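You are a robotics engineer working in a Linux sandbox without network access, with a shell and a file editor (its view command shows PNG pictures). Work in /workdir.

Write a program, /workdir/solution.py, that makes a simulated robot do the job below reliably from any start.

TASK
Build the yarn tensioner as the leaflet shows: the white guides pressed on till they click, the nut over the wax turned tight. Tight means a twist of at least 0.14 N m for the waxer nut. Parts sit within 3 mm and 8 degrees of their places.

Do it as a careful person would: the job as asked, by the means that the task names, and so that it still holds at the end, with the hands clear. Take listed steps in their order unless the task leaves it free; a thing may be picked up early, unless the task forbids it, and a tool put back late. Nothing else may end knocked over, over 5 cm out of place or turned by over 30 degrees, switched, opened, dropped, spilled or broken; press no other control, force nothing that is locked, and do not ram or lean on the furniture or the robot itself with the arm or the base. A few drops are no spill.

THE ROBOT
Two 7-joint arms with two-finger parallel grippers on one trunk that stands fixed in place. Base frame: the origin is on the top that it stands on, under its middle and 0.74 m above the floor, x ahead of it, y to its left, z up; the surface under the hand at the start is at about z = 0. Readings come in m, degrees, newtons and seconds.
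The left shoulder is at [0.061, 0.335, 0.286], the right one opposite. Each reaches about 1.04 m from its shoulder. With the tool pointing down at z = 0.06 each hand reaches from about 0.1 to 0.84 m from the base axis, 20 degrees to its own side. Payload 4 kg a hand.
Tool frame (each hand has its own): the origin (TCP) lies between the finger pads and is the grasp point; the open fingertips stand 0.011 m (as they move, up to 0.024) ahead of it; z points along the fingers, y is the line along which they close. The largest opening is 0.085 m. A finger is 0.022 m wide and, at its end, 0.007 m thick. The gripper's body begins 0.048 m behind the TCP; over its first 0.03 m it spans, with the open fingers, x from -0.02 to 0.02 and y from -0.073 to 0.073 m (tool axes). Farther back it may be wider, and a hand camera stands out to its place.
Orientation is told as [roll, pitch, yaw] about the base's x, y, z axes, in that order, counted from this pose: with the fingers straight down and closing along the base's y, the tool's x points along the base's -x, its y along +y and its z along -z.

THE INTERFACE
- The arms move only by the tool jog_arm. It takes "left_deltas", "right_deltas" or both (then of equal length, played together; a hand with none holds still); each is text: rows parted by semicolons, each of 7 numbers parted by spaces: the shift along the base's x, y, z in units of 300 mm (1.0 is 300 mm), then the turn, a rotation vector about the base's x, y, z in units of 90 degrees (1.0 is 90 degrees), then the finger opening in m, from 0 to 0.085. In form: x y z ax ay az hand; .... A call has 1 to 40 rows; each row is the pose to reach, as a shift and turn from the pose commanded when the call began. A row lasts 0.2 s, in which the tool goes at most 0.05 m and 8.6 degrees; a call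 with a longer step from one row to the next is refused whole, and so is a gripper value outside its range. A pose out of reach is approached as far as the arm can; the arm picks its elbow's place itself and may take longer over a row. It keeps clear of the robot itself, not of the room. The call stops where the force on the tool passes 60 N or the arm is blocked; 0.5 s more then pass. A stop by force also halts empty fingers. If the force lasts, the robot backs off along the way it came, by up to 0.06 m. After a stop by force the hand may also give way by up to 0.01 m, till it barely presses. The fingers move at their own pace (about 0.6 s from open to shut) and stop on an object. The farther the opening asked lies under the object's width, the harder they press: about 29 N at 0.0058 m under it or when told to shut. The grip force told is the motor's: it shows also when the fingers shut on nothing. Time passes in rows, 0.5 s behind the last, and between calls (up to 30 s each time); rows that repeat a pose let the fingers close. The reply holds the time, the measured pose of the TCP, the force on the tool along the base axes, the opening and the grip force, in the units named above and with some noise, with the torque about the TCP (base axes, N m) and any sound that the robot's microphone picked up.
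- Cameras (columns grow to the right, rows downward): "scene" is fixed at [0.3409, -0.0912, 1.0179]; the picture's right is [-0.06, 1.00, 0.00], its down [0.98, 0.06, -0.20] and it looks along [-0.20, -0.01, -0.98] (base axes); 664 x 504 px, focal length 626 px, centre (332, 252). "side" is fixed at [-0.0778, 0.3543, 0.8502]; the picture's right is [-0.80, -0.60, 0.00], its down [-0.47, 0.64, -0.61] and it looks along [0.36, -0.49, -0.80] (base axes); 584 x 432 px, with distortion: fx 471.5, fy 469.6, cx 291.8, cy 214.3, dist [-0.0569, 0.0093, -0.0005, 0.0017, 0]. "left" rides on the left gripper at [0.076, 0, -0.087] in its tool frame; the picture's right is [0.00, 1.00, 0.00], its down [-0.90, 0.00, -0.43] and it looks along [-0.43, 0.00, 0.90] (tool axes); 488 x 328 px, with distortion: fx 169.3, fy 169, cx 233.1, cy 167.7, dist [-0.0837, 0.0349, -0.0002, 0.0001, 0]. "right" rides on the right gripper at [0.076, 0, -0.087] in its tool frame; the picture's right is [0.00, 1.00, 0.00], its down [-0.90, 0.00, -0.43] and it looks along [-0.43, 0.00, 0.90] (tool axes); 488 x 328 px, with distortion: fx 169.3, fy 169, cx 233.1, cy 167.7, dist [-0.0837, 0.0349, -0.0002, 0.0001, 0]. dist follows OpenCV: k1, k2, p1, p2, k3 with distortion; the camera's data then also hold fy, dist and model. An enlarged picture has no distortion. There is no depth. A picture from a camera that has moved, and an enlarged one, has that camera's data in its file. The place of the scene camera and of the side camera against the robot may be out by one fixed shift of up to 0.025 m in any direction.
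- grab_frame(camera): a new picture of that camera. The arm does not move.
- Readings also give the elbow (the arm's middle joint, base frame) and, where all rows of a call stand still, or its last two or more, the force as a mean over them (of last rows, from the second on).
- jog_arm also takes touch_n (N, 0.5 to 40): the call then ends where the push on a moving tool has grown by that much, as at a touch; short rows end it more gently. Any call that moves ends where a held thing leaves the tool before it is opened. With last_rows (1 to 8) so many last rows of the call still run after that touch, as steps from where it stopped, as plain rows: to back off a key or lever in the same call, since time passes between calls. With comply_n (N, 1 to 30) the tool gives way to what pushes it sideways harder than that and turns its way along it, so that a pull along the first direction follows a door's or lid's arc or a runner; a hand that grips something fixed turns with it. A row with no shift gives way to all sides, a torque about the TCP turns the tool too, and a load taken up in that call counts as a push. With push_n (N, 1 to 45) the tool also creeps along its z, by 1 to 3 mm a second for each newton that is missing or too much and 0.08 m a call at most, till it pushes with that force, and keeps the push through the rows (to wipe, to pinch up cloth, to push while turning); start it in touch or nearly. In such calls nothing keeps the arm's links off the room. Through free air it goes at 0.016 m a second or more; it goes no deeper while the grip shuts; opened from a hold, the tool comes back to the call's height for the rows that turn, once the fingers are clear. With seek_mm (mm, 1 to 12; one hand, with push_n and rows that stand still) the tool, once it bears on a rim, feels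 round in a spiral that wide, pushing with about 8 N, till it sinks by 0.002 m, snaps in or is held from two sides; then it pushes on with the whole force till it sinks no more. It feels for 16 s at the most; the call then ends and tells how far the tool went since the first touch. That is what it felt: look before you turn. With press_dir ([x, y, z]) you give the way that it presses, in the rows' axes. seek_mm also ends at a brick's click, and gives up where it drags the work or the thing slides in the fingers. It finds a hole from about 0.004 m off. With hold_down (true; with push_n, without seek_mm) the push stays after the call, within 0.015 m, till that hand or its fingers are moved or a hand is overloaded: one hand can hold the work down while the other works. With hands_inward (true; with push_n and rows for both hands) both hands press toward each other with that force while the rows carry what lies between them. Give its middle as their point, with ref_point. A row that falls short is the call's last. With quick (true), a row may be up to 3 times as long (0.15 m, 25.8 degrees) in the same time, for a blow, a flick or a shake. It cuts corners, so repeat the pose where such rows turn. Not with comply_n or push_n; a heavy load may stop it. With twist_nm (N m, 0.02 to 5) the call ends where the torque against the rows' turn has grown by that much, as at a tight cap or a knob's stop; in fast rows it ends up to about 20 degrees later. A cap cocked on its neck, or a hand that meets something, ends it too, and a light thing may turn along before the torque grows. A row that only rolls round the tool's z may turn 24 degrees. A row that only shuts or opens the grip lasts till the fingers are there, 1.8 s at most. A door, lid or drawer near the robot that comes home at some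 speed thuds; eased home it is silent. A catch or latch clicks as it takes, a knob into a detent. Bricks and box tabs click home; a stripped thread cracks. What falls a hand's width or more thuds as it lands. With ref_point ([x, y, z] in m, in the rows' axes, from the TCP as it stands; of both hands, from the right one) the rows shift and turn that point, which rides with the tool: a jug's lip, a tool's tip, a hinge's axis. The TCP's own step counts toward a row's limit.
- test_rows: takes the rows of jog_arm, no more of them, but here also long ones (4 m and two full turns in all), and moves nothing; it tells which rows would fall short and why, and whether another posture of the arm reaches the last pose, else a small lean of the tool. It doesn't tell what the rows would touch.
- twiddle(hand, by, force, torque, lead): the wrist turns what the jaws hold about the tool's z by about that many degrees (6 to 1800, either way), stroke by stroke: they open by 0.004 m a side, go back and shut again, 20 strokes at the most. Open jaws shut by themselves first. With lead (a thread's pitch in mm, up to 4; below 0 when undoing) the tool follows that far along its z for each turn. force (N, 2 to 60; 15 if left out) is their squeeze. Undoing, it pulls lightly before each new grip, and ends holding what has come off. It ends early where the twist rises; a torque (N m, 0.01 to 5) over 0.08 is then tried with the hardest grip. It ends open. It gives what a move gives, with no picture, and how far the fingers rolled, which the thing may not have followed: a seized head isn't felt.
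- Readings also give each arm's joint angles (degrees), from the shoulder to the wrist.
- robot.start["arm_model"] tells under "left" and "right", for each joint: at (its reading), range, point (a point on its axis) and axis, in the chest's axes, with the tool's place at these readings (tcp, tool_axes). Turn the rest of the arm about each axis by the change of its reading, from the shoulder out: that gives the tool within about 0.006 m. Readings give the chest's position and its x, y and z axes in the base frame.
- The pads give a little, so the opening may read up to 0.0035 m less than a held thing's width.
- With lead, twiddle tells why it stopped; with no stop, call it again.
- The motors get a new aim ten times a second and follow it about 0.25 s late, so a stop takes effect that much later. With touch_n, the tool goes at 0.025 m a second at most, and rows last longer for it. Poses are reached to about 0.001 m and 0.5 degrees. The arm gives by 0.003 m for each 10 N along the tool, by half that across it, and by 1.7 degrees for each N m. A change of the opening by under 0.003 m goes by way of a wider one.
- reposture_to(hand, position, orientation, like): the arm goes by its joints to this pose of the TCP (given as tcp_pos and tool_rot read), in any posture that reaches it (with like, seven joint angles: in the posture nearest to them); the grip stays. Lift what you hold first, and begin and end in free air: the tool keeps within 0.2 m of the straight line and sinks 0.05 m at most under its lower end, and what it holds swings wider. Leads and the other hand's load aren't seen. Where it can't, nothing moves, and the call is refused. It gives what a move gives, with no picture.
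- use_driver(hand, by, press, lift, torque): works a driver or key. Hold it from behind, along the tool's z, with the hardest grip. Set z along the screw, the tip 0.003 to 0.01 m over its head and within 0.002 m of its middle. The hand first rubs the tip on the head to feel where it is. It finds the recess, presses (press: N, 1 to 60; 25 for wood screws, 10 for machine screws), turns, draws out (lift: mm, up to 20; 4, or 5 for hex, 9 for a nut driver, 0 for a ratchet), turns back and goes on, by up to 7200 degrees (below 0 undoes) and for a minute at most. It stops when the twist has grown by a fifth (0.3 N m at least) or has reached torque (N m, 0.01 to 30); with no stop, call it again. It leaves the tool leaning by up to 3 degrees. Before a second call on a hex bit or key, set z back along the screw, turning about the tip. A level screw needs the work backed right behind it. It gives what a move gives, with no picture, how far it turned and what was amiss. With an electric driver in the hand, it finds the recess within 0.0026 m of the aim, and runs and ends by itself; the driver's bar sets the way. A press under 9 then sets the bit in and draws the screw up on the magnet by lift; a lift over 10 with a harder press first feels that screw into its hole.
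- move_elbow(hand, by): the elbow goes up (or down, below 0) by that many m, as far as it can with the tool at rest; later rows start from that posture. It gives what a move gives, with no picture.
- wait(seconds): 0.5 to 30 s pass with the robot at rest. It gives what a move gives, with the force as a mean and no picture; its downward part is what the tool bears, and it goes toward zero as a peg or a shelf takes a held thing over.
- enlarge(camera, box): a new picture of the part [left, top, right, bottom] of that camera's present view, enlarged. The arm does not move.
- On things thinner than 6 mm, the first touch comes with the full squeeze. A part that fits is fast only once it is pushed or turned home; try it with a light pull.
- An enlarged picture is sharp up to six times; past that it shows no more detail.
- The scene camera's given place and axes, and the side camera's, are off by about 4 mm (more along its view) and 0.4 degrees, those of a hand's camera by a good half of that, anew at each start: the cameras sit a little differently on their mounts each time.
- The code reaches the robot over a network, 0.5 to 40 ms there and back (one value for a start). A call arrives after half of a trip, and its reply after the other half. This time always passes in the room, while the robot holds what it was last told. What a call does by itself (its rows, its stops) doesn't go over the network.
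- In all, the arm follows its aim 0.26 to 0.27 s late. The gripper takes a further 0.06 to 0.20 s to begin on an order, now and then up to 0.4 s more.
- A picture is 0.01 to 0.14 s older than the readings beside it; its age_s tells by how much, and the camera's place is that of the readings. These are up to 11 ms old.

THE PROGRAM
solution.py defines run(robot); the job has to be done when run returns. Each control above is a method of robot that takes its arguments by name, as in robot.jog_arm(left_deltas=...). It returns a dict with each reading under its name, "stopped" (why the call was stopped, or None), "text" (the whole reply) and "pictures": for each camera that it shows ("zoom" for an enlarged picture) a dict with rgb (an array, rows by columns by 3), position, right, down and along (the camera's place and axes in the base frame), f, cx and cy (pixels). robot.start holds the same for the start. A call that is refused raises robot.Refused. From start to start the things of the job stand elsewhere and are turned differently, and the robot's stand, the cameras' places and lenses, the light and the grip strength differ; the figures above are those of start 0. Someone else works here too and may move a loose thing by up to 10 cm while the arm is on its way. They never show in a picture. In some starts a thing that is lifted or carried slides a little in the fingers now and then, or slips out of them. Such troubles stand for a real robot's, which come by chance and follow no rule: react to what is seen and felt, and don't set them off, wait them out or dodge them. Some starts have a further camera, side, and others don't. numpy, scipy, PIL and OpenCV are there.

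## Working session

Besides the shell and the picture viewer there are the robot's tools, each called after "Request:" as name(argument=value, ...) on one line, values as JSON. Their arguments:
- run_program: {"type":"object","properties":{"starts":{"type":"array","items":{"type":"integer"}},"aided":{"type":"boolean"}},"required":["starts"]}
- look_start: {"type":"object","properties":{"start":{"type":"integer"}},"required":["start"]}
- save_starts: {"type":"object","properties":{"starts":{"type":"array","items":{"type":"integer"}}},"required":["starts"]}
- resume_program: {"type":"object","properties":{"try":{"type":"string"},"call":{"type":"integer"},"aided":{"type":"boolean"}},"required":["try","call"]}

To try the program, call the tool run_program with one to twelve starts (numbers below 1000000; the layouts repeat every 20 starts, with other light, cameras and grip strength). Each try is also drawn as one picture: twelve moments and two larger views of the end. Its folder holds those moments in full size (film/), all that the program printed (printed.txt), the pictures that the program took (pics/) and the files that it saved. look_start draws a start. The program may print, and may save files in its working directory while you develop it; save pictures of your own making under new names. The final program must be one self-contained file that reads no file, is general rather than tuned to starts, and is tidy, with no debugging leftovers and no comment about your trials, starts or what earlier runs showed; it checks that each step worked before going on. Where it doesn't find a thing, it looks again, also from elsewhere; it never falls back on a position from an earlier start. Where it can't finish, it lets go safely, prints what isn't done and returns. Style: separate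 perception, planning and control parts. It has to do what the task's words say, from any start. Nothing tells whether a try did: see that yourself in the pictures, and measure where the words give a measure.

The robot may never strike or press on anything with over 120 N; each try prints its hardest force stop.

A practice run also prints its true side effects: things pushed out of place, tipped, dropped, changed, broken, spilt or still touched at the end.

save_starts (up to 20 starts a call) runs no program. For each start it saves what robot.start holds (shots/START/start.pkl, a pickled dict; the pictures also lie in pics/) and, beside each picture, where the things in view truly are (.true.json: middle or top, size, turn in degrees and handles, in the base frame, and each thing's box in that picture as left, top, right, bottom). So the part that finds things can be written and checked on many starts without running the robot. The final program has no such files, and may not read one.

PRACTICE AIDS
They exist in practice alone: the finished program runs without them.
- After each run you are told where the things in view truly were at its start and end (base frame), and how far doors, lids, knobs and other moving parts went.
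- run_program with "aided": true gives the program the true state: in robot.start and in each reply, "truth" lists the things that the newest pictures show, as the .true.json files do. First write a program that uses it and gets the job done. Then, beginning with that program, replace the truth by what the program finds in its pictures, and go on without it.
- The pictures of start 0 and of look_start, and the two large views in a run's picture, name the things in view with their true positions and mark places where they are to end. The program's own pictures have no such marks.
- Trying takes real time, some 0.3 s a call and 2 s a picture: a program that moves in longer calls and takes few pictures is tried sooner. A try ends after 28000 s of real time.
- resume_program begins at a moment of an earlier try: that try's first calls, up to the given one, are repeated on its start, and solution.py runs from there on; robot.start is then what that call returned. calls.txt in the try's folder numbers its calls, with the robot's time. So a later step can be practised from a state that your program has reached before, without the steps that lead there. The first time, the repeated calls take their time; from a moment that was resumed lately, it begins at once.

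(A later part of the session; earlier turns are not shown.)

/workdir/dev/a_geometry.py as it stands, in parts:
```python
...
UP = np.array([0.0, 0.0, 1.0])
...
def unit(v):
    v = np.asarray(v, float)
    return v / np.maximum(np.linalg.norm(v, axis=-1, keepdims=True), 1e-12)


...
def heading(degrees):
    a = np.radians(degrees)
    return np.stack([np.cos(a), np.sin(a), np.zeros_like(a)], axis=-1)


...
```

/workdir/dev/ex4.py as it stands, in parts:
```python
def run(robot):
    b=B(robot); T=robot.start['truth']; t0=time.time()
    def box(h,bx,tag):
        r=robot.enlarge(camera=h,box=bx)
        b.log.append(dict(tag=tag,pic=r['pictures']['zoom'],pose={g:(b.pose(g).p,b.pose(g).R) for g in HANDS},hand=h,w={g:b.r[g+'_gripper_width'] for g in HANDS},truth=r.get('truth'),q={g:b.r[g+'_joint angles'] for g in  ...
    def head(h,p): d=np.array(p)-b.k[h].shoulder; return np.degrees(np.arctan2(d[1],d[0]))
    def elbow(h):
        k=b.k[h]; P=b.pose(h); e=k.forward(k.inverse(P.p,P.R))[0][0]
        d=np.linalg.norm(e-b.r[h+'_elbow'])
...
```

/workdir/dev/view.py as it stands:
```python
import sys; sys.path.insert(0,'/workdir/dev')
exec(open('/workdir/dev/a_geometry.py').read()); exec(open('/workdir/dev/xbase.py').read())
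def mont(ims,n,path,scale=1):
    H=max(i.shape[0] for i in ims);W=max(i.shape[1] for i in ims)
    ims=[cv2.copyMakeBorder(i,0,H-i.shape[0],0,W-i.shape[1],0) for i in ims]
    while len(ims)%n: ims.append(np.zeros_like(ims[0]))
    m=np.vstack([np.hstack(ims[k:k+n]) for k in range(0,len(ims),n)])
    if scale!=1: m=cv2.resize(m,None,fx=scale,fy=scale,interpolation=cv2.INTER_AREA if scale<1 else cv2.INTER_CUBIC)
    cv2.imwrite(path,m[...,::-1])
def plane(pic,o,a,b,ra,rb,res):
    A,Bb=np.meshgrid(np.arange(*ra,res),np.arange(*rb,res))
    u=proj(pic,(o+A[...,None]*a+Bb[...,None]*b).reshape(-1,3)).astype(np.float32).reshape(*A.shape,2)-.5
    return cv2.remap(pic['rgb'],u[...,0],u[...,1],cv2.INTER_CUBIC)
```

```bash
cd /workdir; ls runs; grep -h elbow runs/00[5-8]*/printed.txt | head -30 | cut -c1-170; grep -h -E "stopped|unreach" runs/00[5-8]*/printed.txt | cut -c1-250
```

```text
002_start9
003_start9
004_start4
005_start0
005_start10
005_start15
005_start2
elbow 0.073 -> 0.044 took 1.1999999999999993 moved [0.  0.1 0.2] [41.3, 35.7, -14.3, 97.3, 11.0, 48.5, -9.7]
elbow 0.084 -> 0.048 took 1.2000000000000028 moved [-0.3 -0.2 -0.7] [21.4, 21.9, -20.0, 125.7, 13.1, 34.5, 66.6]
elbow 0.083 -> 0.054 took 1.0999999999999943 moved [-0.5  0.4 -0.3] [52.3, 31.0, -19.6, 97.9, 12.6, 53.0, 73.9]
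elbow 0.127 -> 0.097 took 1.2000000000000028 moved [ 0.2 -0.5  1.1] [33.7, -18.8, 28.0, 113.5, 9.0, 83.4, -7.9]
elbow 0.073 -> 0.039 took 1.3000000000000114 moved [-0.3 -0.1 -0.5] [24.9, 21.8, -13.5, 124.5, 8.7, 34.6, 71.4]
elbow 0.112 -> 0.04 took 1.7000000000000028 moved [-0.1  0.2  0.1] [46.2, 22.1, -17.0, 112.9, 8.9, 46.7, 75.8]
elbow 0.129 -> 0.098 took 1.1999999999999957 moved [ 0.4 -0.8 -0.1] [34.0, -19.1, 28.1, 113.5, 8.9, 83.4, -8.2]
elbow 0.081 -> 0.058 took 1.2000000000000028 moved [ 0.1  0.3 -0.1] [67.2, 27.5, -21.1, 115.2, 15.6, 40.0, -15.8]
elbow 0.087 -> 0.063 took 1.0999999999999943 moved [-0.2  0.5  0.2] [41.7, 25.1, -26.3, 109.9, 15.2, 48.3, 69.8]
elbow 0.091 -> 0.065 took 1.1000000000000014 moved [ 0.  -0.9 -0.3] [27.2, 18.9, -33.0, 121.2, 14.6, 43.8, 69.5]
elbow 0.079 -> 0.066 took 1.1000000000000085 moved [ 0.7  0.4 -0.2] [55.0, 43.1, -20.0, 83.2, 16.3, 56.7, -12.8]
elbow 0.101 -> 0.042 took 1.5 moved [0.  0.1 0.1] [31.5, 40.2, -12.7, 87.7, 10.1, 53.1, 72.2]
elbow 0.098 -> 0.031 took 1.7000000000000028 moved [ 0.   0.3 -0.4] [8.0, 28.3, -11.1, 111.4, 8.0, 40.8, 72.3]
elbow 0.074 -> 0.047 took 1.1000000000000014 moved [-0.1  0.1 -0.1] [55.0, 32.1, -16.6, 95.2, 10.9, 54.4, 75.4]
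elbow 0.14 -> 0.037 took 2.1000000000000014 moved [ 0.4 -0.1  0.1] [8.9, -15.8, 12.3, 113.2, 3.6, 82.2, 2.3]
```

```bash
cd /workdir/dev; python3 - <<'E'
from view import *
L,T,_=pickle.load(open('../runs/005_start10/log.pkl','rb'))
mont([l['pic']['rgb'] for l in L if l['tag']=='survey'],4,'/tmp/a.png',0.8)
E
sed -i 's/^def run(robot):/def run(robot):\n    import builtins; builtins.print=lambda *a,**k:None/' ex4.py; cat a_geometry.py c_kin.py xbase.py ex4.py > ../solution.py
```

```text
(no output)
```

View /tmp/a.png

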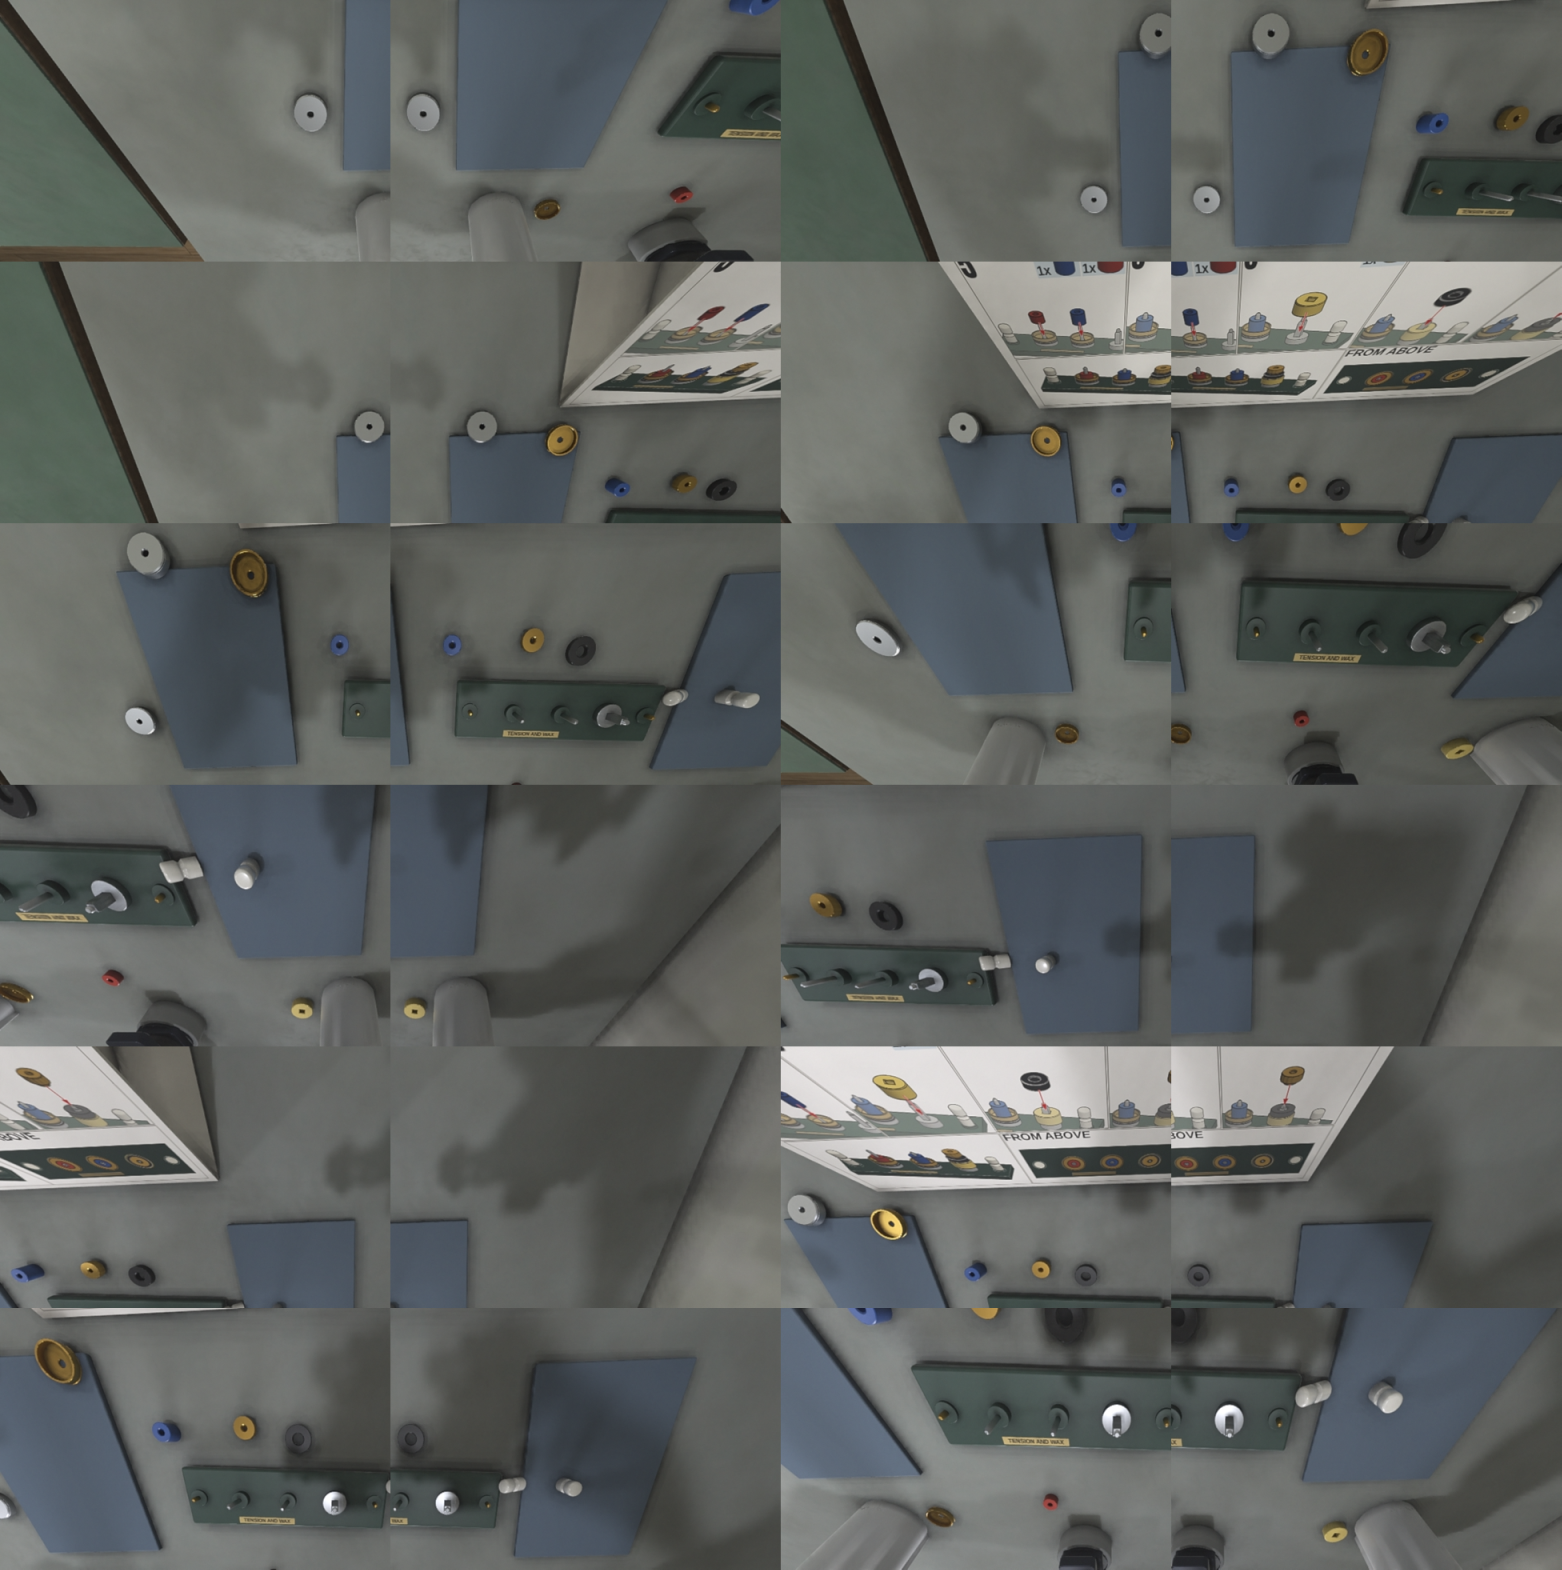

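Request:
run_program(starts=[1,3,4,5,6,7,8,9,11,12,13,14], aided=true)

```text
start 1: the program ran to its end; ended at 91 s after 81 calls; force stops 0; side effects: none; picture: runs/006_start1/film.png
truly, at the start (base frame, m): tensioner bed middle [0.345, -0.01, 0.032], turned -90.0 degrees; steel tension disc middle [0.334, 0.191, 0.014], turned 155.0 degrees; brass tension cup middle [0.48, 0.041, 0.005], turned -176.0 degrees; red tension weight middle [0.493, 0.358, 0.017], turned 132.0 degrees; steel tension disc middle [0.431, 0.438, 0.005], turned -65.0 degrees; brass tension cup middle [0.218, 0.028, 0.005], turned -76.0 degrees; blue tension weight middle [0.242, 0.43, 0.012], turned -30.0 degrees; wax roll middle [0.491, -0.101, 0.009], turned -176.0 degrees; wax cover middle [0.31, -0.209, 0.012], turned 27.0 degrees; porcelain yarn guide middle [0.154, -0.296, 0.018], turned -120.0 degrees; porcelain yarn guide middle [0.173, -0.401, 0.018], turned 147.0 degrees; waxer nut middle [0.478, -0.325, 0.017], turned 43.0 degrees; disc board middle [0.379, 0.277, 0.005], turned -89.0 degrees; tensioner leaflet middle [0.645, -0.023, 0.133], turned -90.0 degrees; waxer parts board middle [0.389, -0.308, 0.005], turned -92.0 degrees
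truly, at the end (base frame, m): tensioner bed middle [0.345, -0.01, 0.032], turned -90.0 degrees; steel tension disc middle [0.334, 0.191, 0.014], turned 155.0 degrees; brass tension cup middle [0.48, 0.041, 0.005], turned -176.0 degrees; red tension weight middle [0.493, 0.358, 0.017], turned 132.0 degrees; steel tension disc middle [0.431, 0.438, 0.005], turned -65.0 degrees; brass tension cup middle [0.218, 0.028, 0.005], turned -76.0 degrees; blue tension weight middle [0.242, 0.43, 0.012], turned -30.0 degrees; wax roll middle [0.491, -0.101, 0.009], turned -176.0 degrees; wax cover middle [0.31, -0.209, 0.012], turned 27.0 degrees; porcelain yarn guide middle [0.154, -0.296, 0.018], turned -120.0 degrees; porcelain yarn guide middle [0.173, -0.401, 0.018], turned 147.0 degrees; waxer nut middle [0.478, -0.325, 0.017], turned 43.0 degrees; waxer parts board middle [0.389, -0.308, 0.005], turned -92.0 degrees; disc board middle [0.379, 0.277, 0.005], turned -89.0 degrees

start 3: the program ran to its end; ended at 86 s after 79 calls; force stops 0; side effects: none; picture: runs/006_start3/film.png
truly, at the start (base frame, m): tensioner bed middle [0.321, -0.028, 0.032], turned -89.0 degrees; steel tension disc middle [0.179, 0.049, 0.005], turned -4.0 degrees; brass tension cup middle [0.402, 0.039, 0.005], turned 8.0 degrees; red tension weight middle [0.506, 0.201, 0.008], turned 95.0 degrees; steel tension disc middle [0.44, 0.235, 0.014], turned 99.0 degrees; brass tension cup middle [0.49, 0.107, 0.005], turned 56.0 degrees; blue tension weight middle [0.239, 0.239, 0.021], turned 106.0 degrees; wax roll middle [0.178, -0.164, 0.009], turned -55.0 degrees; wax cover middle [0.489, -0.261, 0.014], turned -134.0 degrees; porcelain yarn guide middle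 [0.247, -0.099, 0.018], turned 177.0 degrees; porcelain yarn guide middle [0.079, -0.226, 0.018], turned 91.0 degrees; waxer nut middle [0.156, -0.423, 0.008], turned 21.0 degrees; disc board middle [0.341, 0.25, 0.005], turned -87.0 degrees; tensioner leaflet middle [0.642, -0.033, 0.133], turned -91.0 degrees; waxer parts board middle [0.394, -0.307, 0.005], turned -91.0 degrees
truly, at the end (base frame, m): tensioner bed middle [0.321, -0.028, 0.032], turned -89.0 degrees; steel tension disc middle [0.179, 0.049, 0.005], turned -4.0 degrees; brass tension cup middle [0.402, 0.039, 0.005], turned 8.0 degrees; red tension weight middle [0.506, 0.201, 0.008], turned 95.0 degrees; steel tension disc middle [0.44, 0.235, 0.014], turned 99.0 degrees; brass tension cup middle [0.49, 0.107, 0.005], turned 56.0 degrees; blue tension weight middle [0.239, 0.239, 0.021], turned 106.0 degrees; wax roll middle [0.178, -0.164, 0.009], turned -55.0 degrees; wax cover middle [0.489, -0.261, 0.014], turned -134.0 degrees; porcelain yarn guide middle [0.247, -0.099, 0.018], turned 177.0 degrees; porcelain yarn guide middle [0.079, -0.226, 0.018], turned 91.0 degrees; waxer nut middle [0.156, -0.423, 0.008], turned 21.0 degrees; waxer parts board middle [0.394, -0.307, 0.005], turned -91.0 degrees; disc board middle [0.341, 0.25, 0.005], turned -87.0 degrees

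start 4: the program ran to its end; ended at 97 s after 81 calls; force stops 0; side effects: none; picture: runs/006_start4/film.png
truly, at the start (base frame, m): tensioner bed middle [0.315, -0.082, 0.032], turned -90.0 degrees; steel tension disc middle [0.587, 0.276, 0.005], turned -114.0 degrees; brass tension cup middle [0.469, 0.37, 0.005], turned 146.0 degrees; red tension weight middle [0.253, 0.31, 0.012], turned 89.0 degrees; steel tension disc middle [0.46, 0.001, 0.005], turned 98.0 degrees; brass tension cup middle [0.214, 0.025, 0.005], turned 140.0 degrees; blue tension weight middle [0.397, -0.039, 0.012], turned 118.0 degrees; wax roll middle [0.222, -0.124, 0.009], turned 155.0 degrees; wax cover middle [0.425, -0.219, 0.005], turned 147.0 degrees; porcelain yarn guide middle [0.243, -0.37, 0.027], turned 110.0 degrees; porcelain yarn guide middle [0.426, -0.093, 0.018], turned -31.0 degrees; waxer nut middle [0.315, -0.292, 0.017], turned -154.0 degrees; tensioner leaflet middle [0.643, -0.056, 0.133], turned -91.0 degrees; waxer parts board middle [0.362, -0.363, 0.005], turned -93.0 degrees; disc board middle [0.343, 0.223, 0.005], turned -80.0 degrees
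truly, at the end (base frame, m): tensioner bed middle [0.315, -0.082, 0.032], turned -90.0 degrees; steel tension disc middle [0.587, 0.276, 0.005], turned -114.0 degrees; brass tension cup middle [0.469, 0.37, 0.005], turned 146.0 degrees; red tension weight middle [0.253, 0.31, 0.012], turned 89.0 degrees; steel tension disc middle [0.46, 0.001, 0.005], turned 98.0 degrees; brass tension cup middle [0.214, 0.025, 0.005], turned 140.0 degrees; blue tension weight middle [0.397, -0.039, 0.012], turned 118.0 degrees; wax roll middle [0.222, -0.124, 0.009], turned 155.0 degrees; wax cover middle [0.425, -0.219, 0.005], turned 147.0 degrees; porcelain yarn guide middle [0.243, -0.37, 0.027], turned 110.0 degrees; porcelain yarn guide middle [0.426, -0.093, 0.018], turned -31.0 degrees; waxer nut middle [0.315, -0.292, 0.017], turned -154.0 degrees; waxer parts board middle [0.362, -0.363, 0.005], turned -93.0 degrees; disc board middle [0.343, 0.223, 0.005], turned -80.0 degrees

start 5: the program ran to its end; ended at 96 s after 84 calls; force stops 0; side effects: none; picture: runs/006_start5/film.png
truly, at the start (base frame, m): tensioner bed middle [0.333, -0.049, 0.032], turned -14.0 degrees; steel tension disc middle [0.328, 0.098, 0.005], turned 4.0 degrees; brass tension cup middle [0.352, 0.388, 0.014], turned 69.0 degrees; red tension weight middle [0.212, 0.081, 0.008], turned -171.0 degrees; steel tension disc middle [0.431, 0.311, 0.014], turned -106.0 degrees; brass tension cup middle [0.178, 0.173, 0.005], turned 92.0 degrees; blue tension weight middle [0.412, 0.107, 0.012], turned 41.0 degrees; wax roll middle [0.231, -0.248, 0.015], turned 39.0 degrees; wax cover middle [0.566, -0.357, 0.005], turned -41.0 degrees; porcelain yarn guide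 middle [0.469, -0.149, 0.018], turned -84.0 degrees; porcelain yarn guide middle [0.431, -0.177, 0.018], turned -8.0 degrees; waxer nut middle [0.339, -0.271, 0.017], turned 50.0 degrees; tensioner leaflet middle [0.635, -0.015, 0.133], turned -88.0 degrees; waxer parts board middle [0.365, -0.3, 0.005], turned -90.0 degrees; disc board middle [0.352, 0.299, 0.005], turned -88.0 degrees
truly, at the end (base frame, m): tensioner bed middle [0.333, -0.049, 0.032], turned -14.0 degrees; steel tension disc middle [0.328, 0.098, 0.005], turned 4.0 degrees; brass tension cup middle [0.352, 0.388, 0.014], turned 69.0 degrees; red tension weight middle [0.212, 0.081, 0.008], turned -171.0 degrees; steel tension disc middle [0.431, 0.311, 0.014], turned -106.0 degrees; brass tension cup middle [0.178, 0.173, 0.005], turned 92.0 degrees; blue tension weight middle [0.412, 0.107, 0.012], turned 41.0 degrees; wax roll middle [0.231, -0.248, 0.015], turned 39.0 degrees; wax cover middle [0.566, -0.357, 0.005], turned -41.0 degrees; porcelain yarn guide middle [0.469, -0.149, 0.018], turned -84.0 degrees; porcelain yarn guide middle [0.431, -0.177, 0.018], turned -8.0 degrees; waxer nut middle [0.339, -0.271, 0.017], turned 50.0 degrees; waxer parts board middle [0.365, -0.3, 0.005], turned -90.0 degrees; disc board middle [0.352, 0.299, 0.005], turned -88.0 degrees

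start 6: the program ran to its end; ended at 98 s after 89 calls; force stops 0; side effects: none; picture: runs/006_start6/film.png
truly, at the start (base frame, m): tensioner bed middle [0.176, -0.188, 0.032], turned 165.0 degrees; steel tension disc middle [0.251, -0.016, 0.005], turned 144.0 degrees; brass tension cup middle [0.468, 0.027, 0.005], turned 45.0 degrees; red tension weight middle [0.478, -0.134, 0.008], turned 2.0 degrees; steel tension disc middle [0.269, 0.254, 0.014], turned -153.0 degrees; brass tension cup middle [0.47, 0.268, 0.014], turned -25.0 degrees; blue tension weight middle [0.38, 0.314, 0.012], turned -85.0 degrees; wax roll middle [0.334, -0.373, 0.018], turned -130.0 degrees; wax cover middle [0.357, -0.467, 0.014], turned -90.0 degrees; porcelain yarn guide middle [0.316, -0.524, 0.018], turned -164.0 degrees; porcelain yarn guide middle [0.358, -0.567, 0.018], turned 89.0 degrees; waxer nut middle [0.429, -0.091, 0.008], turned -37.0 degrees; tensioner leaflet middle [0.634, -0.094, 0.133], turned -94.0 degrees; waxer parts board middle [0.368, -0.394, 0.005], turned -93.0 degrees; disc board middle [0.365, 0.18, 0.005], turned -90.0 degrees
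truly, at the end (base frame, m): tensioner bed middle [0.176, -0.188, 0.032], turned 165.0 degrees; steel tension disc middle [0.251, -0.016, 0.005], turned 144.0 degrees; brass tension cup middle [0.468, 0.027, 0.005], turned 45.0 degrees; red tension weight middle [0.478, -0.134, 0.008], turned 2.0 degrees; steel tension disc middle [0.269, 0.254, 0.014], turned -153.0 degrees; brass tension cup middle [0.47, 0.268, 0.014], turned -25.0 degrees; blue tension weight middle [0.38, 0.314, 0.012], turned -85.0 degrees; wax roll middle [0.334, -0.373, 0.018], turned -130.0 degrees; wax cover middle [0.357, -0.467, 0.014], turned -90.0 degrees; porcelain yarn guide middle [0.316, -0.524, 0.018], turned -164.0 degrees; porcelain yarn guide middle [0.358, -0.567, 0.018], turned 89.0 degrees; waxer nut middle [0.429, -0.091, 0.008], turned -37.0 degrees; waxer parts board middle [0.368, -0.394, 0.005], turned -93.0 degrees; disc board middle [0.365, 0.18, 0.005], turned -90.0 degrees

start 7: the program ran to its end; ended at 95 s after 82 calls; force stops 0; side effects: none; picture: runs/006_start7/film.png
truly, at the start (base frame, m): tensioner bed middle [0.234, -0.203, 0.032], turned 173.0 degrees; steel tension disc middle [0.203, 0.176, 0.014], turned -112.0 degrees; brass tension cup middle [0.148, -0.079, 0.005], turned -50.0 degrees; red tension weight middle [0.337, 0.3, 0.008], turned -166.0 degrees; steel tension disc middle [0.338, -0.068, 0.005], turned 49.0 degrees; brass tension cup middle [0.421, -0.169, 0.005], turned 54.0 degrees; blue tension weight middle [0.235, 0.238, 0.012], turned 9.0 degrees; wax roll middle [0.204, -0.38, 0.018], turned -74.0 degrees; wax cover middle [0.157, -0.463, 0.005], turned 91.0 degrees; porcelain yarn guide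 middle [0.377, -0.289, 0.018], turned 69.0 degrees; porcelain yarn guide middle [0.426, -0.293, 0.018], turned -2.0 degrees; waxer nut middle [0.346, -0.594, 0.008], turned 116.0 degrees; tensioner leaflet middle [0.578, -0.172, 0.133], turned -92.0 degrees; disc board middle [0.324, 0.125, 0.005], turned -86.0 degrees; waxer parts board middle [0.319, -0.445, 0.005], turned -89.0 degrees
truly, at the end (base frame, m): tensioner bed middle [0.234, -0.203, 0.032], turned 173.0 degrees; steel tension disc middle [0.203, 0.176, 0.014], turned -112.0 degrees; brass tension cup middle [0.148, -0.079, 0.005], turned -50.0 degrees; red tension weight middle [0.337, 0.3, 0.008], turned -166.0 degrees; steel tension disc middle [0.338, -0.068, 0.005], turned 49.0 degrees; brass tension cup middle [0.421, -0.169, 0.005], turned 54.0 degrees; blue tension weight middle [0.235, 0.238, 0.012], turned 9.0 degrees; wax roll middle [0.204, -0.38, 0.018], turned -74.0 degrees; wax cover middle [0.157, -0.463, 0.005], turned 91.0 degrees; porcelain yarn guide middle [0.377, -0.289, 0.018], turned 69.0 degrees; porcelain yarn guide middle [0.426, -0.293, 0.018], turned -2.0 degrees; waxer nut middle [0.346, -0.594, 0.008], turned 116.0 degrees; waxer parts board middle [0.319, -0.445, 0.005], turned -89.0 degrees; disc board middle [0.324, 0.125, 0.005], turned -86.0 degrees; tensioner leaflet middle [0.578, -0.172, 0.133], turned -92.0 degrees

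start 8: the program ran to its end; ended at 92 s after 82 calls; force stops 0; side effects: none; picture: runs/006_start8/film.png
truly, at the start (base frame, m): tensioner bed middle [0.218, -0.075, 0.032], turned 60.0 degrees; steel tension disc middle [0.082, 0.154, 0.005], turned 93.0 degrees; brass tension cup middle [0.513, 0.274, 0.005], turned 74.0 degrees; red tension weight middle [0.153, 0.152, 0.008], turned -175.0 degrees; steel tension disc middle [0.365, 0.282, 0.011], turned -119.0 degrees; brass tension cup middle [0.41, 0.191, 0.014], turned 129.0 degrees; blue tension weight middle [0.403, -0.095, 0.012], turned -178.0 degrees; wax roll middle [0.207, -0.294, 0.014], turned -150.0 degrees; wax cover middle [0.511, -0.461, 0.005], turned -31.0 degrees; porcelain yarn guide middle [0.307, -0.466, 0.027], turned 0.0 degrees; porcelain yarn guide middle [0.133, -0.543, 0.018], turned -173.0 degrees; waxer nut middle [0.257, -0.457, 0.017], turned -7.0 degrees; tensioner leaflet middle [0.568, -0.129, 0.133], turned -87.0 degrees; disc board middle [0.315, 0.18, 0.005], turned -90.0 degrees; waxer parts board middle [0.29, -0.405, 0.005], turned -93.0 degrees
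truly, at the end (base frame, m): tensioner bed middle [0.218, -0.075, 0.032], turned 60.0 degrees; steel tension disc middle [0.082, 0.154, 0.005], turned 93.0 degrees; brass tension cup middle [0.513, 0.274, 0.005], turned 74.0 degrees; red tension weight middle [0.153, 0.152, 0.008], turned -175.0 degrees; steel tension disc middle [0.365, 0.282, 0.011], turned -119.0 degrees; brass tension cup middle [0.41, 0.191, 0.014], turned 129.0 degrees; blue tension weight middle [0.403, -0.095, 0.012], turned -178.0 degrees; wax roll middle [0.207, -0.294, 0.014], turned -150.0 degrees; wax cover middle [0.511, -0.461, 0.005], turned -31.0 degrees; porcelain yarn guide middle [0.307, -0.466, 0.027], turned 0.0 degrees; porcelain yarn guide middle [0.133, -0.543, 0.018], turned -173.0 degrees; waxer nut middle [0.257, -0.457, 0.017], turned -7.0 degrees; waxer parts board middle [0.29, -0.405, 0.005], turned -93.0 degrees; disc board middle [0.315, 0.18, 0.005], turned -90.0 degrees; tensioner leaflet middle [0.568, -0.129, 0.133], turned -87.0 degrees

start 9: the program ran to its end; ended at 92 s after 80 calls; force stops 0; side effects: none; picture: runs/006_start9/film.png
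truly, at the start (base frame, m): tensioner bed middle [0.295, -0.01, 0.032], turned -90.0 degrees; steel tension disc middle [0.166, -0.042, 0.005], turned -75.0 degrees; brass tension cup middle [0.264, 0.171, 0.005], turned 109.0 degrees; red tension weight middle [0.42, 0.091, 0.008], turned -73.0 degrees; steel tension disc middle [0.196, 0.322, 0.014], turned -82.0 degrees; brass tension cup middle [0.172, 0.107, 0.005], turned 164.0 degrees; blue tension weight middle [0.485, 0.311, 0.012], turned 75.0 degrees; wax roll middle [0.208, -0.382, 0.018], turned -147.0 degrees; wax cover middle [0.238, -0.197, 0.005], turned -131.0 degrees; porcelain yarn guide middle [0.428, -0.133, 0.018], turned -15.0 degrees; porcelain yarn guide middle [0.466, -0.332, 0.009], turned -75.0 degrees; waxer nut middle [0.296, -0.368, 0.017], turned 3.0 degrees; tensioner leaflet middle [0.575, 0.001, 0.133], turned -87.0 degrees; disc board middle [0.302, 0.308, 0.005], turned -100.0 degrees; waxer parts board middle [0.31, -0.308, 0.005], turned -79.0 degrees
truly, at the end (base frame, m): tensioner bed middle [0.295, -0.01, 0.032], turned -90.0 degrees; steel tension disc middle [0.166, -0.042, 0.005], turned -75.0 degrees; brass tension cup middle [0.264, 0.171, 0.005], turned 109.0 degrees; red tension weight middle [0.42, 0.091, 0.008], turned -73.0 degrees; steel tension disc middle [0.196, 0.322, 0.014], turned -82.0 degrees; brass tension cup middle [0.172, 0.107, 0.005], turned 164.0 degrees; blue tension weight middle [0.485, 0.311, 0.012], turned 75.0 degrees; wax roll middle [0.208, -0.382, 0.018], turned -147.0 degrees; wax cover middle [0.238, -0.197, 0.005], turned -131.0 degrees; porcelain yarn guide middle [0.428, -0.133, 0.018], turned -15.0 degrees; porcelain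 yarn guide middle [0.466, -0.332, 0.009], turned -75.0 degrees; waxer nut middle [0.296, -0.368, 0.017], turned 3.0 degrees; waxer parts board middle [0.31, -0.308, 0.005], turned -79.0 degrees; disc board middle [0.302, 0.308, 0.005], turned -100.0 degrees

start 11: the program ran to its end; ended at 88 s after 80 calls; force stops 0; side effects: none; picture: runs/006_start11/film.png
truly, at the start (base frame, m): tensioner bed middle [0.327, -0.027, 0.032], turned 89.0 degrees; steel tension disc middle [0.107, -0.024, 0.005], turned 58.0 degrees; brass tension cup middle [0.37, 0.185, 0.014], turned -48.0 degrees; red tension weight middle [0.494, 0.193, 0.008], turned 131.0 degrees; steel tension disc middle [0.36, 0.418, 0.005], turned 143.0 degrees; brass tension cup middle [0.417, 0.092, 0.005], turned -162.0 degrees; blue tension weight middle [0.45, -0.027, 0.012], turned -159.0 degrees; wax roll middle [0.217, -0.017, 0.009], turned 51.0 degrees; wax cover middle [0.19, -0.371, 0.012], turned 171.0 degrees; porcelain yarn guide middle [0.31, -0.232, 0.018], turned 66.0 degrees; porcelain yarn guide middle [0.143, -0.338, 0.018], turned 39.0 degrees; waxer nut middle [0.153, -0.19, 0.008], turned 111.0 degrees; tensioner leaflet middle [0.596, -0.063, 0.133], turned -89.0 degrees; waxer parts board middle [0.32, -0.377, 0.005], turned -97.0 degrees; disc board middle [0.308, 0.228, 0.005], turned -91.0 degrees
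truly, at the end (base frame, m): tensioner bed middle [0.327, -0.027, 0.032], turned 89.0 degrees; steel tension disc middle [0.107, -0.024, 0.005], turned 58.0 degrees; brass tension cup middle [0.37, 0.185, 0.014], turned -48.0 degrees; red tension weight middle [0.494, 0.193, 0.008], turned 131.0 degrees; steel tension disc middle [0.36, 0.418, 0.005], turned 143.0 degrees; brass tension cup middle [0.417, 0.092, 0.005], turned -162.0 degrees; blue tension weight middle [0.45, -0.027, 0.012], turned -159.0 degrees; wax roll middle [0.217, -0.017, 0.009], turned 51.0 degrees; wax cover middle [0.19, -0.371, 0.012], turned 171.0 degrees; porcelain yarn guide middle [0.31, -0.232, 0.018], turned 66.0 degrees; porcelain yarn guide middle [0.143, -0.338, 0.018], turned 39.0 degrees; waxer nut middle [0.153, -0.19, 0.008], turned 111.0 degrees; waxer parts board middle [0.32, -0.377, 0.005], turned -97.0 degrees; disc board middle [0.308, 0.228, 0.005], turned -91.0 degrees

start 12: the program ran to its end; ended at 89 s after 82 calls; force stops 0; side effects: none; picture: runs/006_start12/film.png
truly, at the start (base frame, m): tensioner bed middle [0.227, -0.032, 0.032], turned -22.0 degrees; steel tension disc middle [0.188, 0.294, 0.011], turned -174.0 degrees; brass tension cup middle [0.162, 0.105, 0.005], turned -27.0 degrees; red tension weight middle [0.331, 0.097, 0.008], turned -168.0 degrees; steel tension disc middle [0.265, 0.113, 0.005], turned -150.0 degrees; brass tension cup middle [0.197, 0.378, 0.013], turned -173.0 degrees; blue tension weight middle [0.326, 0.151, 0.012], turned -76.0 degrees; wax roll middle [0.293, -0.43, 0.014], turned 113.0 degrees; wax cover middle [0.427, -0.124, 0.005], turned 165.0 degrees; porcelain yarn guide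 middle [0.375, -0.305, 0.027], turned -117.0 degrees; porcelain yarn guide middle [0.158, -0.254, 0.018], turned 48.0 degrees; waxer nut middle [0.317, -0.196, 0.008], turned 11.0 degrees; tensioner leaflet middle [0.59, -0.025, 0.133], turned -87.0 degrees; disc board middle [0.325, 0.305, 0.005], turned -81.0 degrees; waxer parts board middle [0.325, -0.329, 0.005], turned -95.0 degrees
truly, at the end (base frame, m): tensioner bed middle [0.227, -0.032, 0.032], turned -22.0 degrees; steel tension disc middle [0.188, 0.294, 0.011], turned -174.0 degrees; brass tension cup middle [0.162, 0.105, 0.005], turned -27.0 degrees; red tension weight middle [0.331, 0.097, 0.008], turned -168.0 degrees; steel tension disc middle [0.265, 0.113, 0.005], turned -150.0 degrees; brass tension cup middle [0.197, 0.378, 0.013], turned -173.0 degrees; blue tension weight middle [0.326, 0.151, 0.012], turned -76.0 degrees; wax roll middle [0.293, -0.43, 0.014], turned 113.0 degrees; wax cover middle [0.427, -0.124, 0.005], turned 165.0 degrees; porcelain yarn guide middle [0.375, -0.305, 0.027], turned -117.0 degrees; porcelain yarn guide middle [0.158, -0.254, 0.018], turned 48.0 degrees; waxer nut middle [0.317, -0.196, 0.008], turned 11.0 degrees; waxer parts board middle [0.325, -0.329, 0.005], turned -95.0 degrees; disc board middle [0.325, 0.305, 0.005], turned -81.0 degrees

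start 13: the program ran to its end; ended at 97 s after 81 calls; force stops 0; side effects: none; picture: runs/006_start13/film.png
truly, at the start (base frame, m): tensioner bed middle [0.314, -0.266, 0.032], turned -175.0 degrees; steel tension disc middle [0.336, -0.02, 0.011], turned 13.0 degrees; brass tension cup middle [0.47, -0.055, 0.005], turned 171.0 degrees; red tension weight middle [0.492, 0.235, 0.008], turned 79.0 degrees; steel tension disc middle [0.196, -0.148, 0.005], turned 63.0 degrees; brass tension cup middle [0.122, 0.061, 0.005], turned 35.0 degrees; blue tension weight middle [0.338, -0.171, 0.012], turned -143.0 degrees; wax roll middle [0.432, -0.378, 0.009], turned 35.0 degrees; wax cover middle [0.256, -0.391, 0.005], turned 70.0 degrees; porcelain yarn guide middle [0.409, -0.176, 0.018], turned 98.0 degrees; porcelain yarn guide middle [0.5, -0.362, 0.018], turned -80.0 degrees; waxer nut middle [0.491, -0.44, 0.011], turned 24.0 degrees; waxer parts board middle [0.355, -0.525, 0.005], turned -95.0 degrees; tensioner leaflet middle [0.64, -0.197, 0.133], turned -91.0 degrees; disc board middle [0.365, 0.08, 0.005], turned -90.0 degrees
truly, at the end (base frame, m): tensioner bed middle [0.314, -0.266, 0.032], turned -175.0 degrees; steel tension disc middle [0.336, -0.02, 0.011], turned 13.0 degrees; brass tension cup middle [0.47, -0.055, 0.005], turned 171.0 degrees; red tension weight middle [0.492, 0.235, 0.008], turned 79.0 degrees; steel tension disc middle [0.196, -0.148, 0.005], turned 63.0 degrees; brass tension cup middle [0.122, 0.061, 0.005], turned 35.0 degrees; blue tension weight middle [0.338, -0.171, 0.012], turned -143.0 degrees; wax roll middle [0.432, -0.378, 0.009], turned 35.0 degrees; wax cover middle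 [0.256, -0.391, 0.005], turned 70.0 degrees; porcelain yarn guide middle [0.409, -0.176, 0.018], turned 98.0 degrees; porcelain yarn guide middle [0.5, -0.362, 0.018], turned -80.0 degrees; waxer nut middle [0.491, -0.44, 0.011], turned 24.0 degrees; waxer parts board middle [0.355, -0.525, 0.005], turned -95.0 degrees; disc board middle [0.365, 0.08, 0.005], turned -90.0 degrees

start 14: the program ran to its end; ended at 81 s after 75 calls; force stops 0; side effects: none; picture: runs/006_start14/film.png
truly, at the start (base frame, m): tensioner bed middle [0.298, -0.17, 0.032], turned -91.0 degrees; steel tension disc middle [0.17, -0.062, 0.005], turned -178.0 degrees; brass tension cup middle [0.386, -0.116, 0.005], turned 64.0 degrees; red tension weight middle [0.422, 0.028, 0.017], turned 38.0 degrees; steel tension disc middle [0.39, -0.029, 0.005], turned -168.0 degrees; brass tension cup middle [0.42, -0.203, 0.005], turned 122.0 degrees; blue tension weight middle [0.443, -0.052, 0.012], turned 20.0 degrees; wax roll middle [0.539, -0.448, 0.009], turned -69.0 degrees; wax cover middle [0.184, -0.498, 0.014], turned 13.0 degrees; porcelain yarn guide middle [0.22, -0.232, 0.018], turned 96.0 degrees; porcelain yarn guide middle [0.488, -0.546, 0.018], turned 155.0 degrees; waxer nut middle [0.18, -0.285, 0.008], turned -103.0 degrees; waxer parts board middle [0.298, -0.446, 0.005], turned -98.0 degrees; disc board middle [0.316, 0.118, 0.005], turned -90.0 degrees; tensioner leaflet middle [0.585, -0.16, 0.133], turned -90.0 degrees
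truly, at the end (base frame, m): tensioner bed middle [0.298, -0.17, 0.032], turned -91.0 degrees; steel tension disc middle [0.17, -0.062, 0.005], turned -178.0 degrees; brass tension cup middle [0.386, -0.116, 0.005], turned 64.0 degrees; red tension weight middle [0.422, 0.028, 0.017], turned 38.0 degrees; steel tension disc middle [0.39, -0.029, 0.005], turned -168.0 degrees; brass tension cup middle [0.42, -0.203, 0.005], turned 122.0 degrees; blue tension weight middle [0.443, -0.052, 0.012], turned 20.0 degrees; wax roll middle [0.539, -0.448, 0.009], turned -69.0 degrees; wax cover middle [0.184, -0.498, 0.014], turned 13.0 degrees; porcelain yarn guide middle [0.22, -0.232, 0.018], turned 96.0 degrees; porcelain yarn guide middle [0.488, -0.546, 0.018], turned 155.0 degrees; waxer nut middle [0.18, -0.285, 0.008], turned -103.0 degrees; waxer parts board middle [0.298, -0.446, 0.005], turned -98.0 degrees; disc board middle [0.316, 0.118, 0.005], turned -90.0 degrees; tensioner leaflet middle [0.585, -0.16, 0.133], turned -90.0 degrees
```

```bash
cd /workdir; ls runs; df -h . | tail -1; du -sh runs
```

```text
002_start9
003_start9
004_start4
005_start0
005_start10
005_start15
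005_start2
006_start1
006_start11
006_start12
006_start13
006_start14
006_start3
006_start4
006_start5
006_start6
006_start7
006_start8
006_start9
/dev/vda        252G  2.1G   80G   3% /
635M	runs
```

```bash
cd /workdir/dev; cat >> view.py <<'E'
def grid(im,ra,rb,res,gain=1.0):
    im=cv2.convertScaleAbs(im,alpha=gain)
    for a in np.arange(np.ceil(ra[0]/0.001),ra[1]/0.001):
        x=int((a*0.001-ra[0])/res); cv2.line(im,(x,0),(x,14 if a%5==0 else 5),(255,0,0))
        if a%10==0: cv2.putText(im,str(int(a)),(x-8,28),0,.4,(255,255,0))
    for a in np.arange(np.ceil(rb[0]/0.001),rb[1]/0.001):
        x=int((a*0.001-rb[0])/res); cv2.line(im,(0,x),(14 if a%5==0 else 5,x),(255,0,0))
        if a%10==0: cv2.putText(im,str(int(a)),(16,x+4),0,.4,(255,255,0))
    return im
E
python3 - <<'E'
from view import *
L,T=pickle.load(open('../runs/003_start9/log.pkl','rb'))
ra,rb=(-0.025,0.025),(-0.02,0.02)
a=heading(15.)
ims=[grid(plane(L[4]['pic'],np.array([0.466,-0.332,0.009]),a,np.cross(a,UP),ra,rb,0.0001),ra,rb,0.0001)]
L,T=pickle.load(open('../runs/004_start4/log.pkl','rb')); D={l['tag']:l for l in L}
for n,o in(('nut',0.017),('cup',0.02)):
    l=D[n+' top'];p,R=l['pose']['right']; v=unit(p-l['pic']['position']); b=unit(np.cross(v,R[:,2]))
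    ims.append(grid(plane(l['pic'],p+o*R[:,2]+0.014*b,b,-R[:,2],ra,rb,0.0001),ra,rb,0.0001))
mont(ims,3,'/tmp/a.png')
# leaflet face
import json
s=json.load(open('../runs/002_start9/pics/003_zoom.json')); s={k:np.array(v) if isinstance(v,list) else v for k,v in s.items()}; s['rgb']=cv2.imread('../runs/002_start9/pics/003_zoom.png')[...,::-1]
L,T,_=pickle.load(open('../runs/006_start9/log.pkl','rb'))
f=heading(3.); ims=[]
for l in [l for l in L if l['tag']=='survey'][6:8]+[dict(pic=s)]:
    ra,rb=(-0.24,0.24),(-0.02,0.34)
    up=np.cos(np.radians(35))*UP+np.sin(np.radians(35))*f
    im=plane(l['pic'],np.array([0.575,0.001,0.003])-0.094*f,np.cross(f,UP),up,ra,rb,0.001)[::-1].copy()
    for x in range(0,481,20): cv2.line(im,(x,360),(x,352 if x!=240 else 330),(255,0,0))
    for y in range(0,361,20): cv2.line(im,(0,y),(8,y),(255,0,0))
    ims.append(im)
mont(ims,3,'/tmp/b.png')
E
```

```text
(no output)
```

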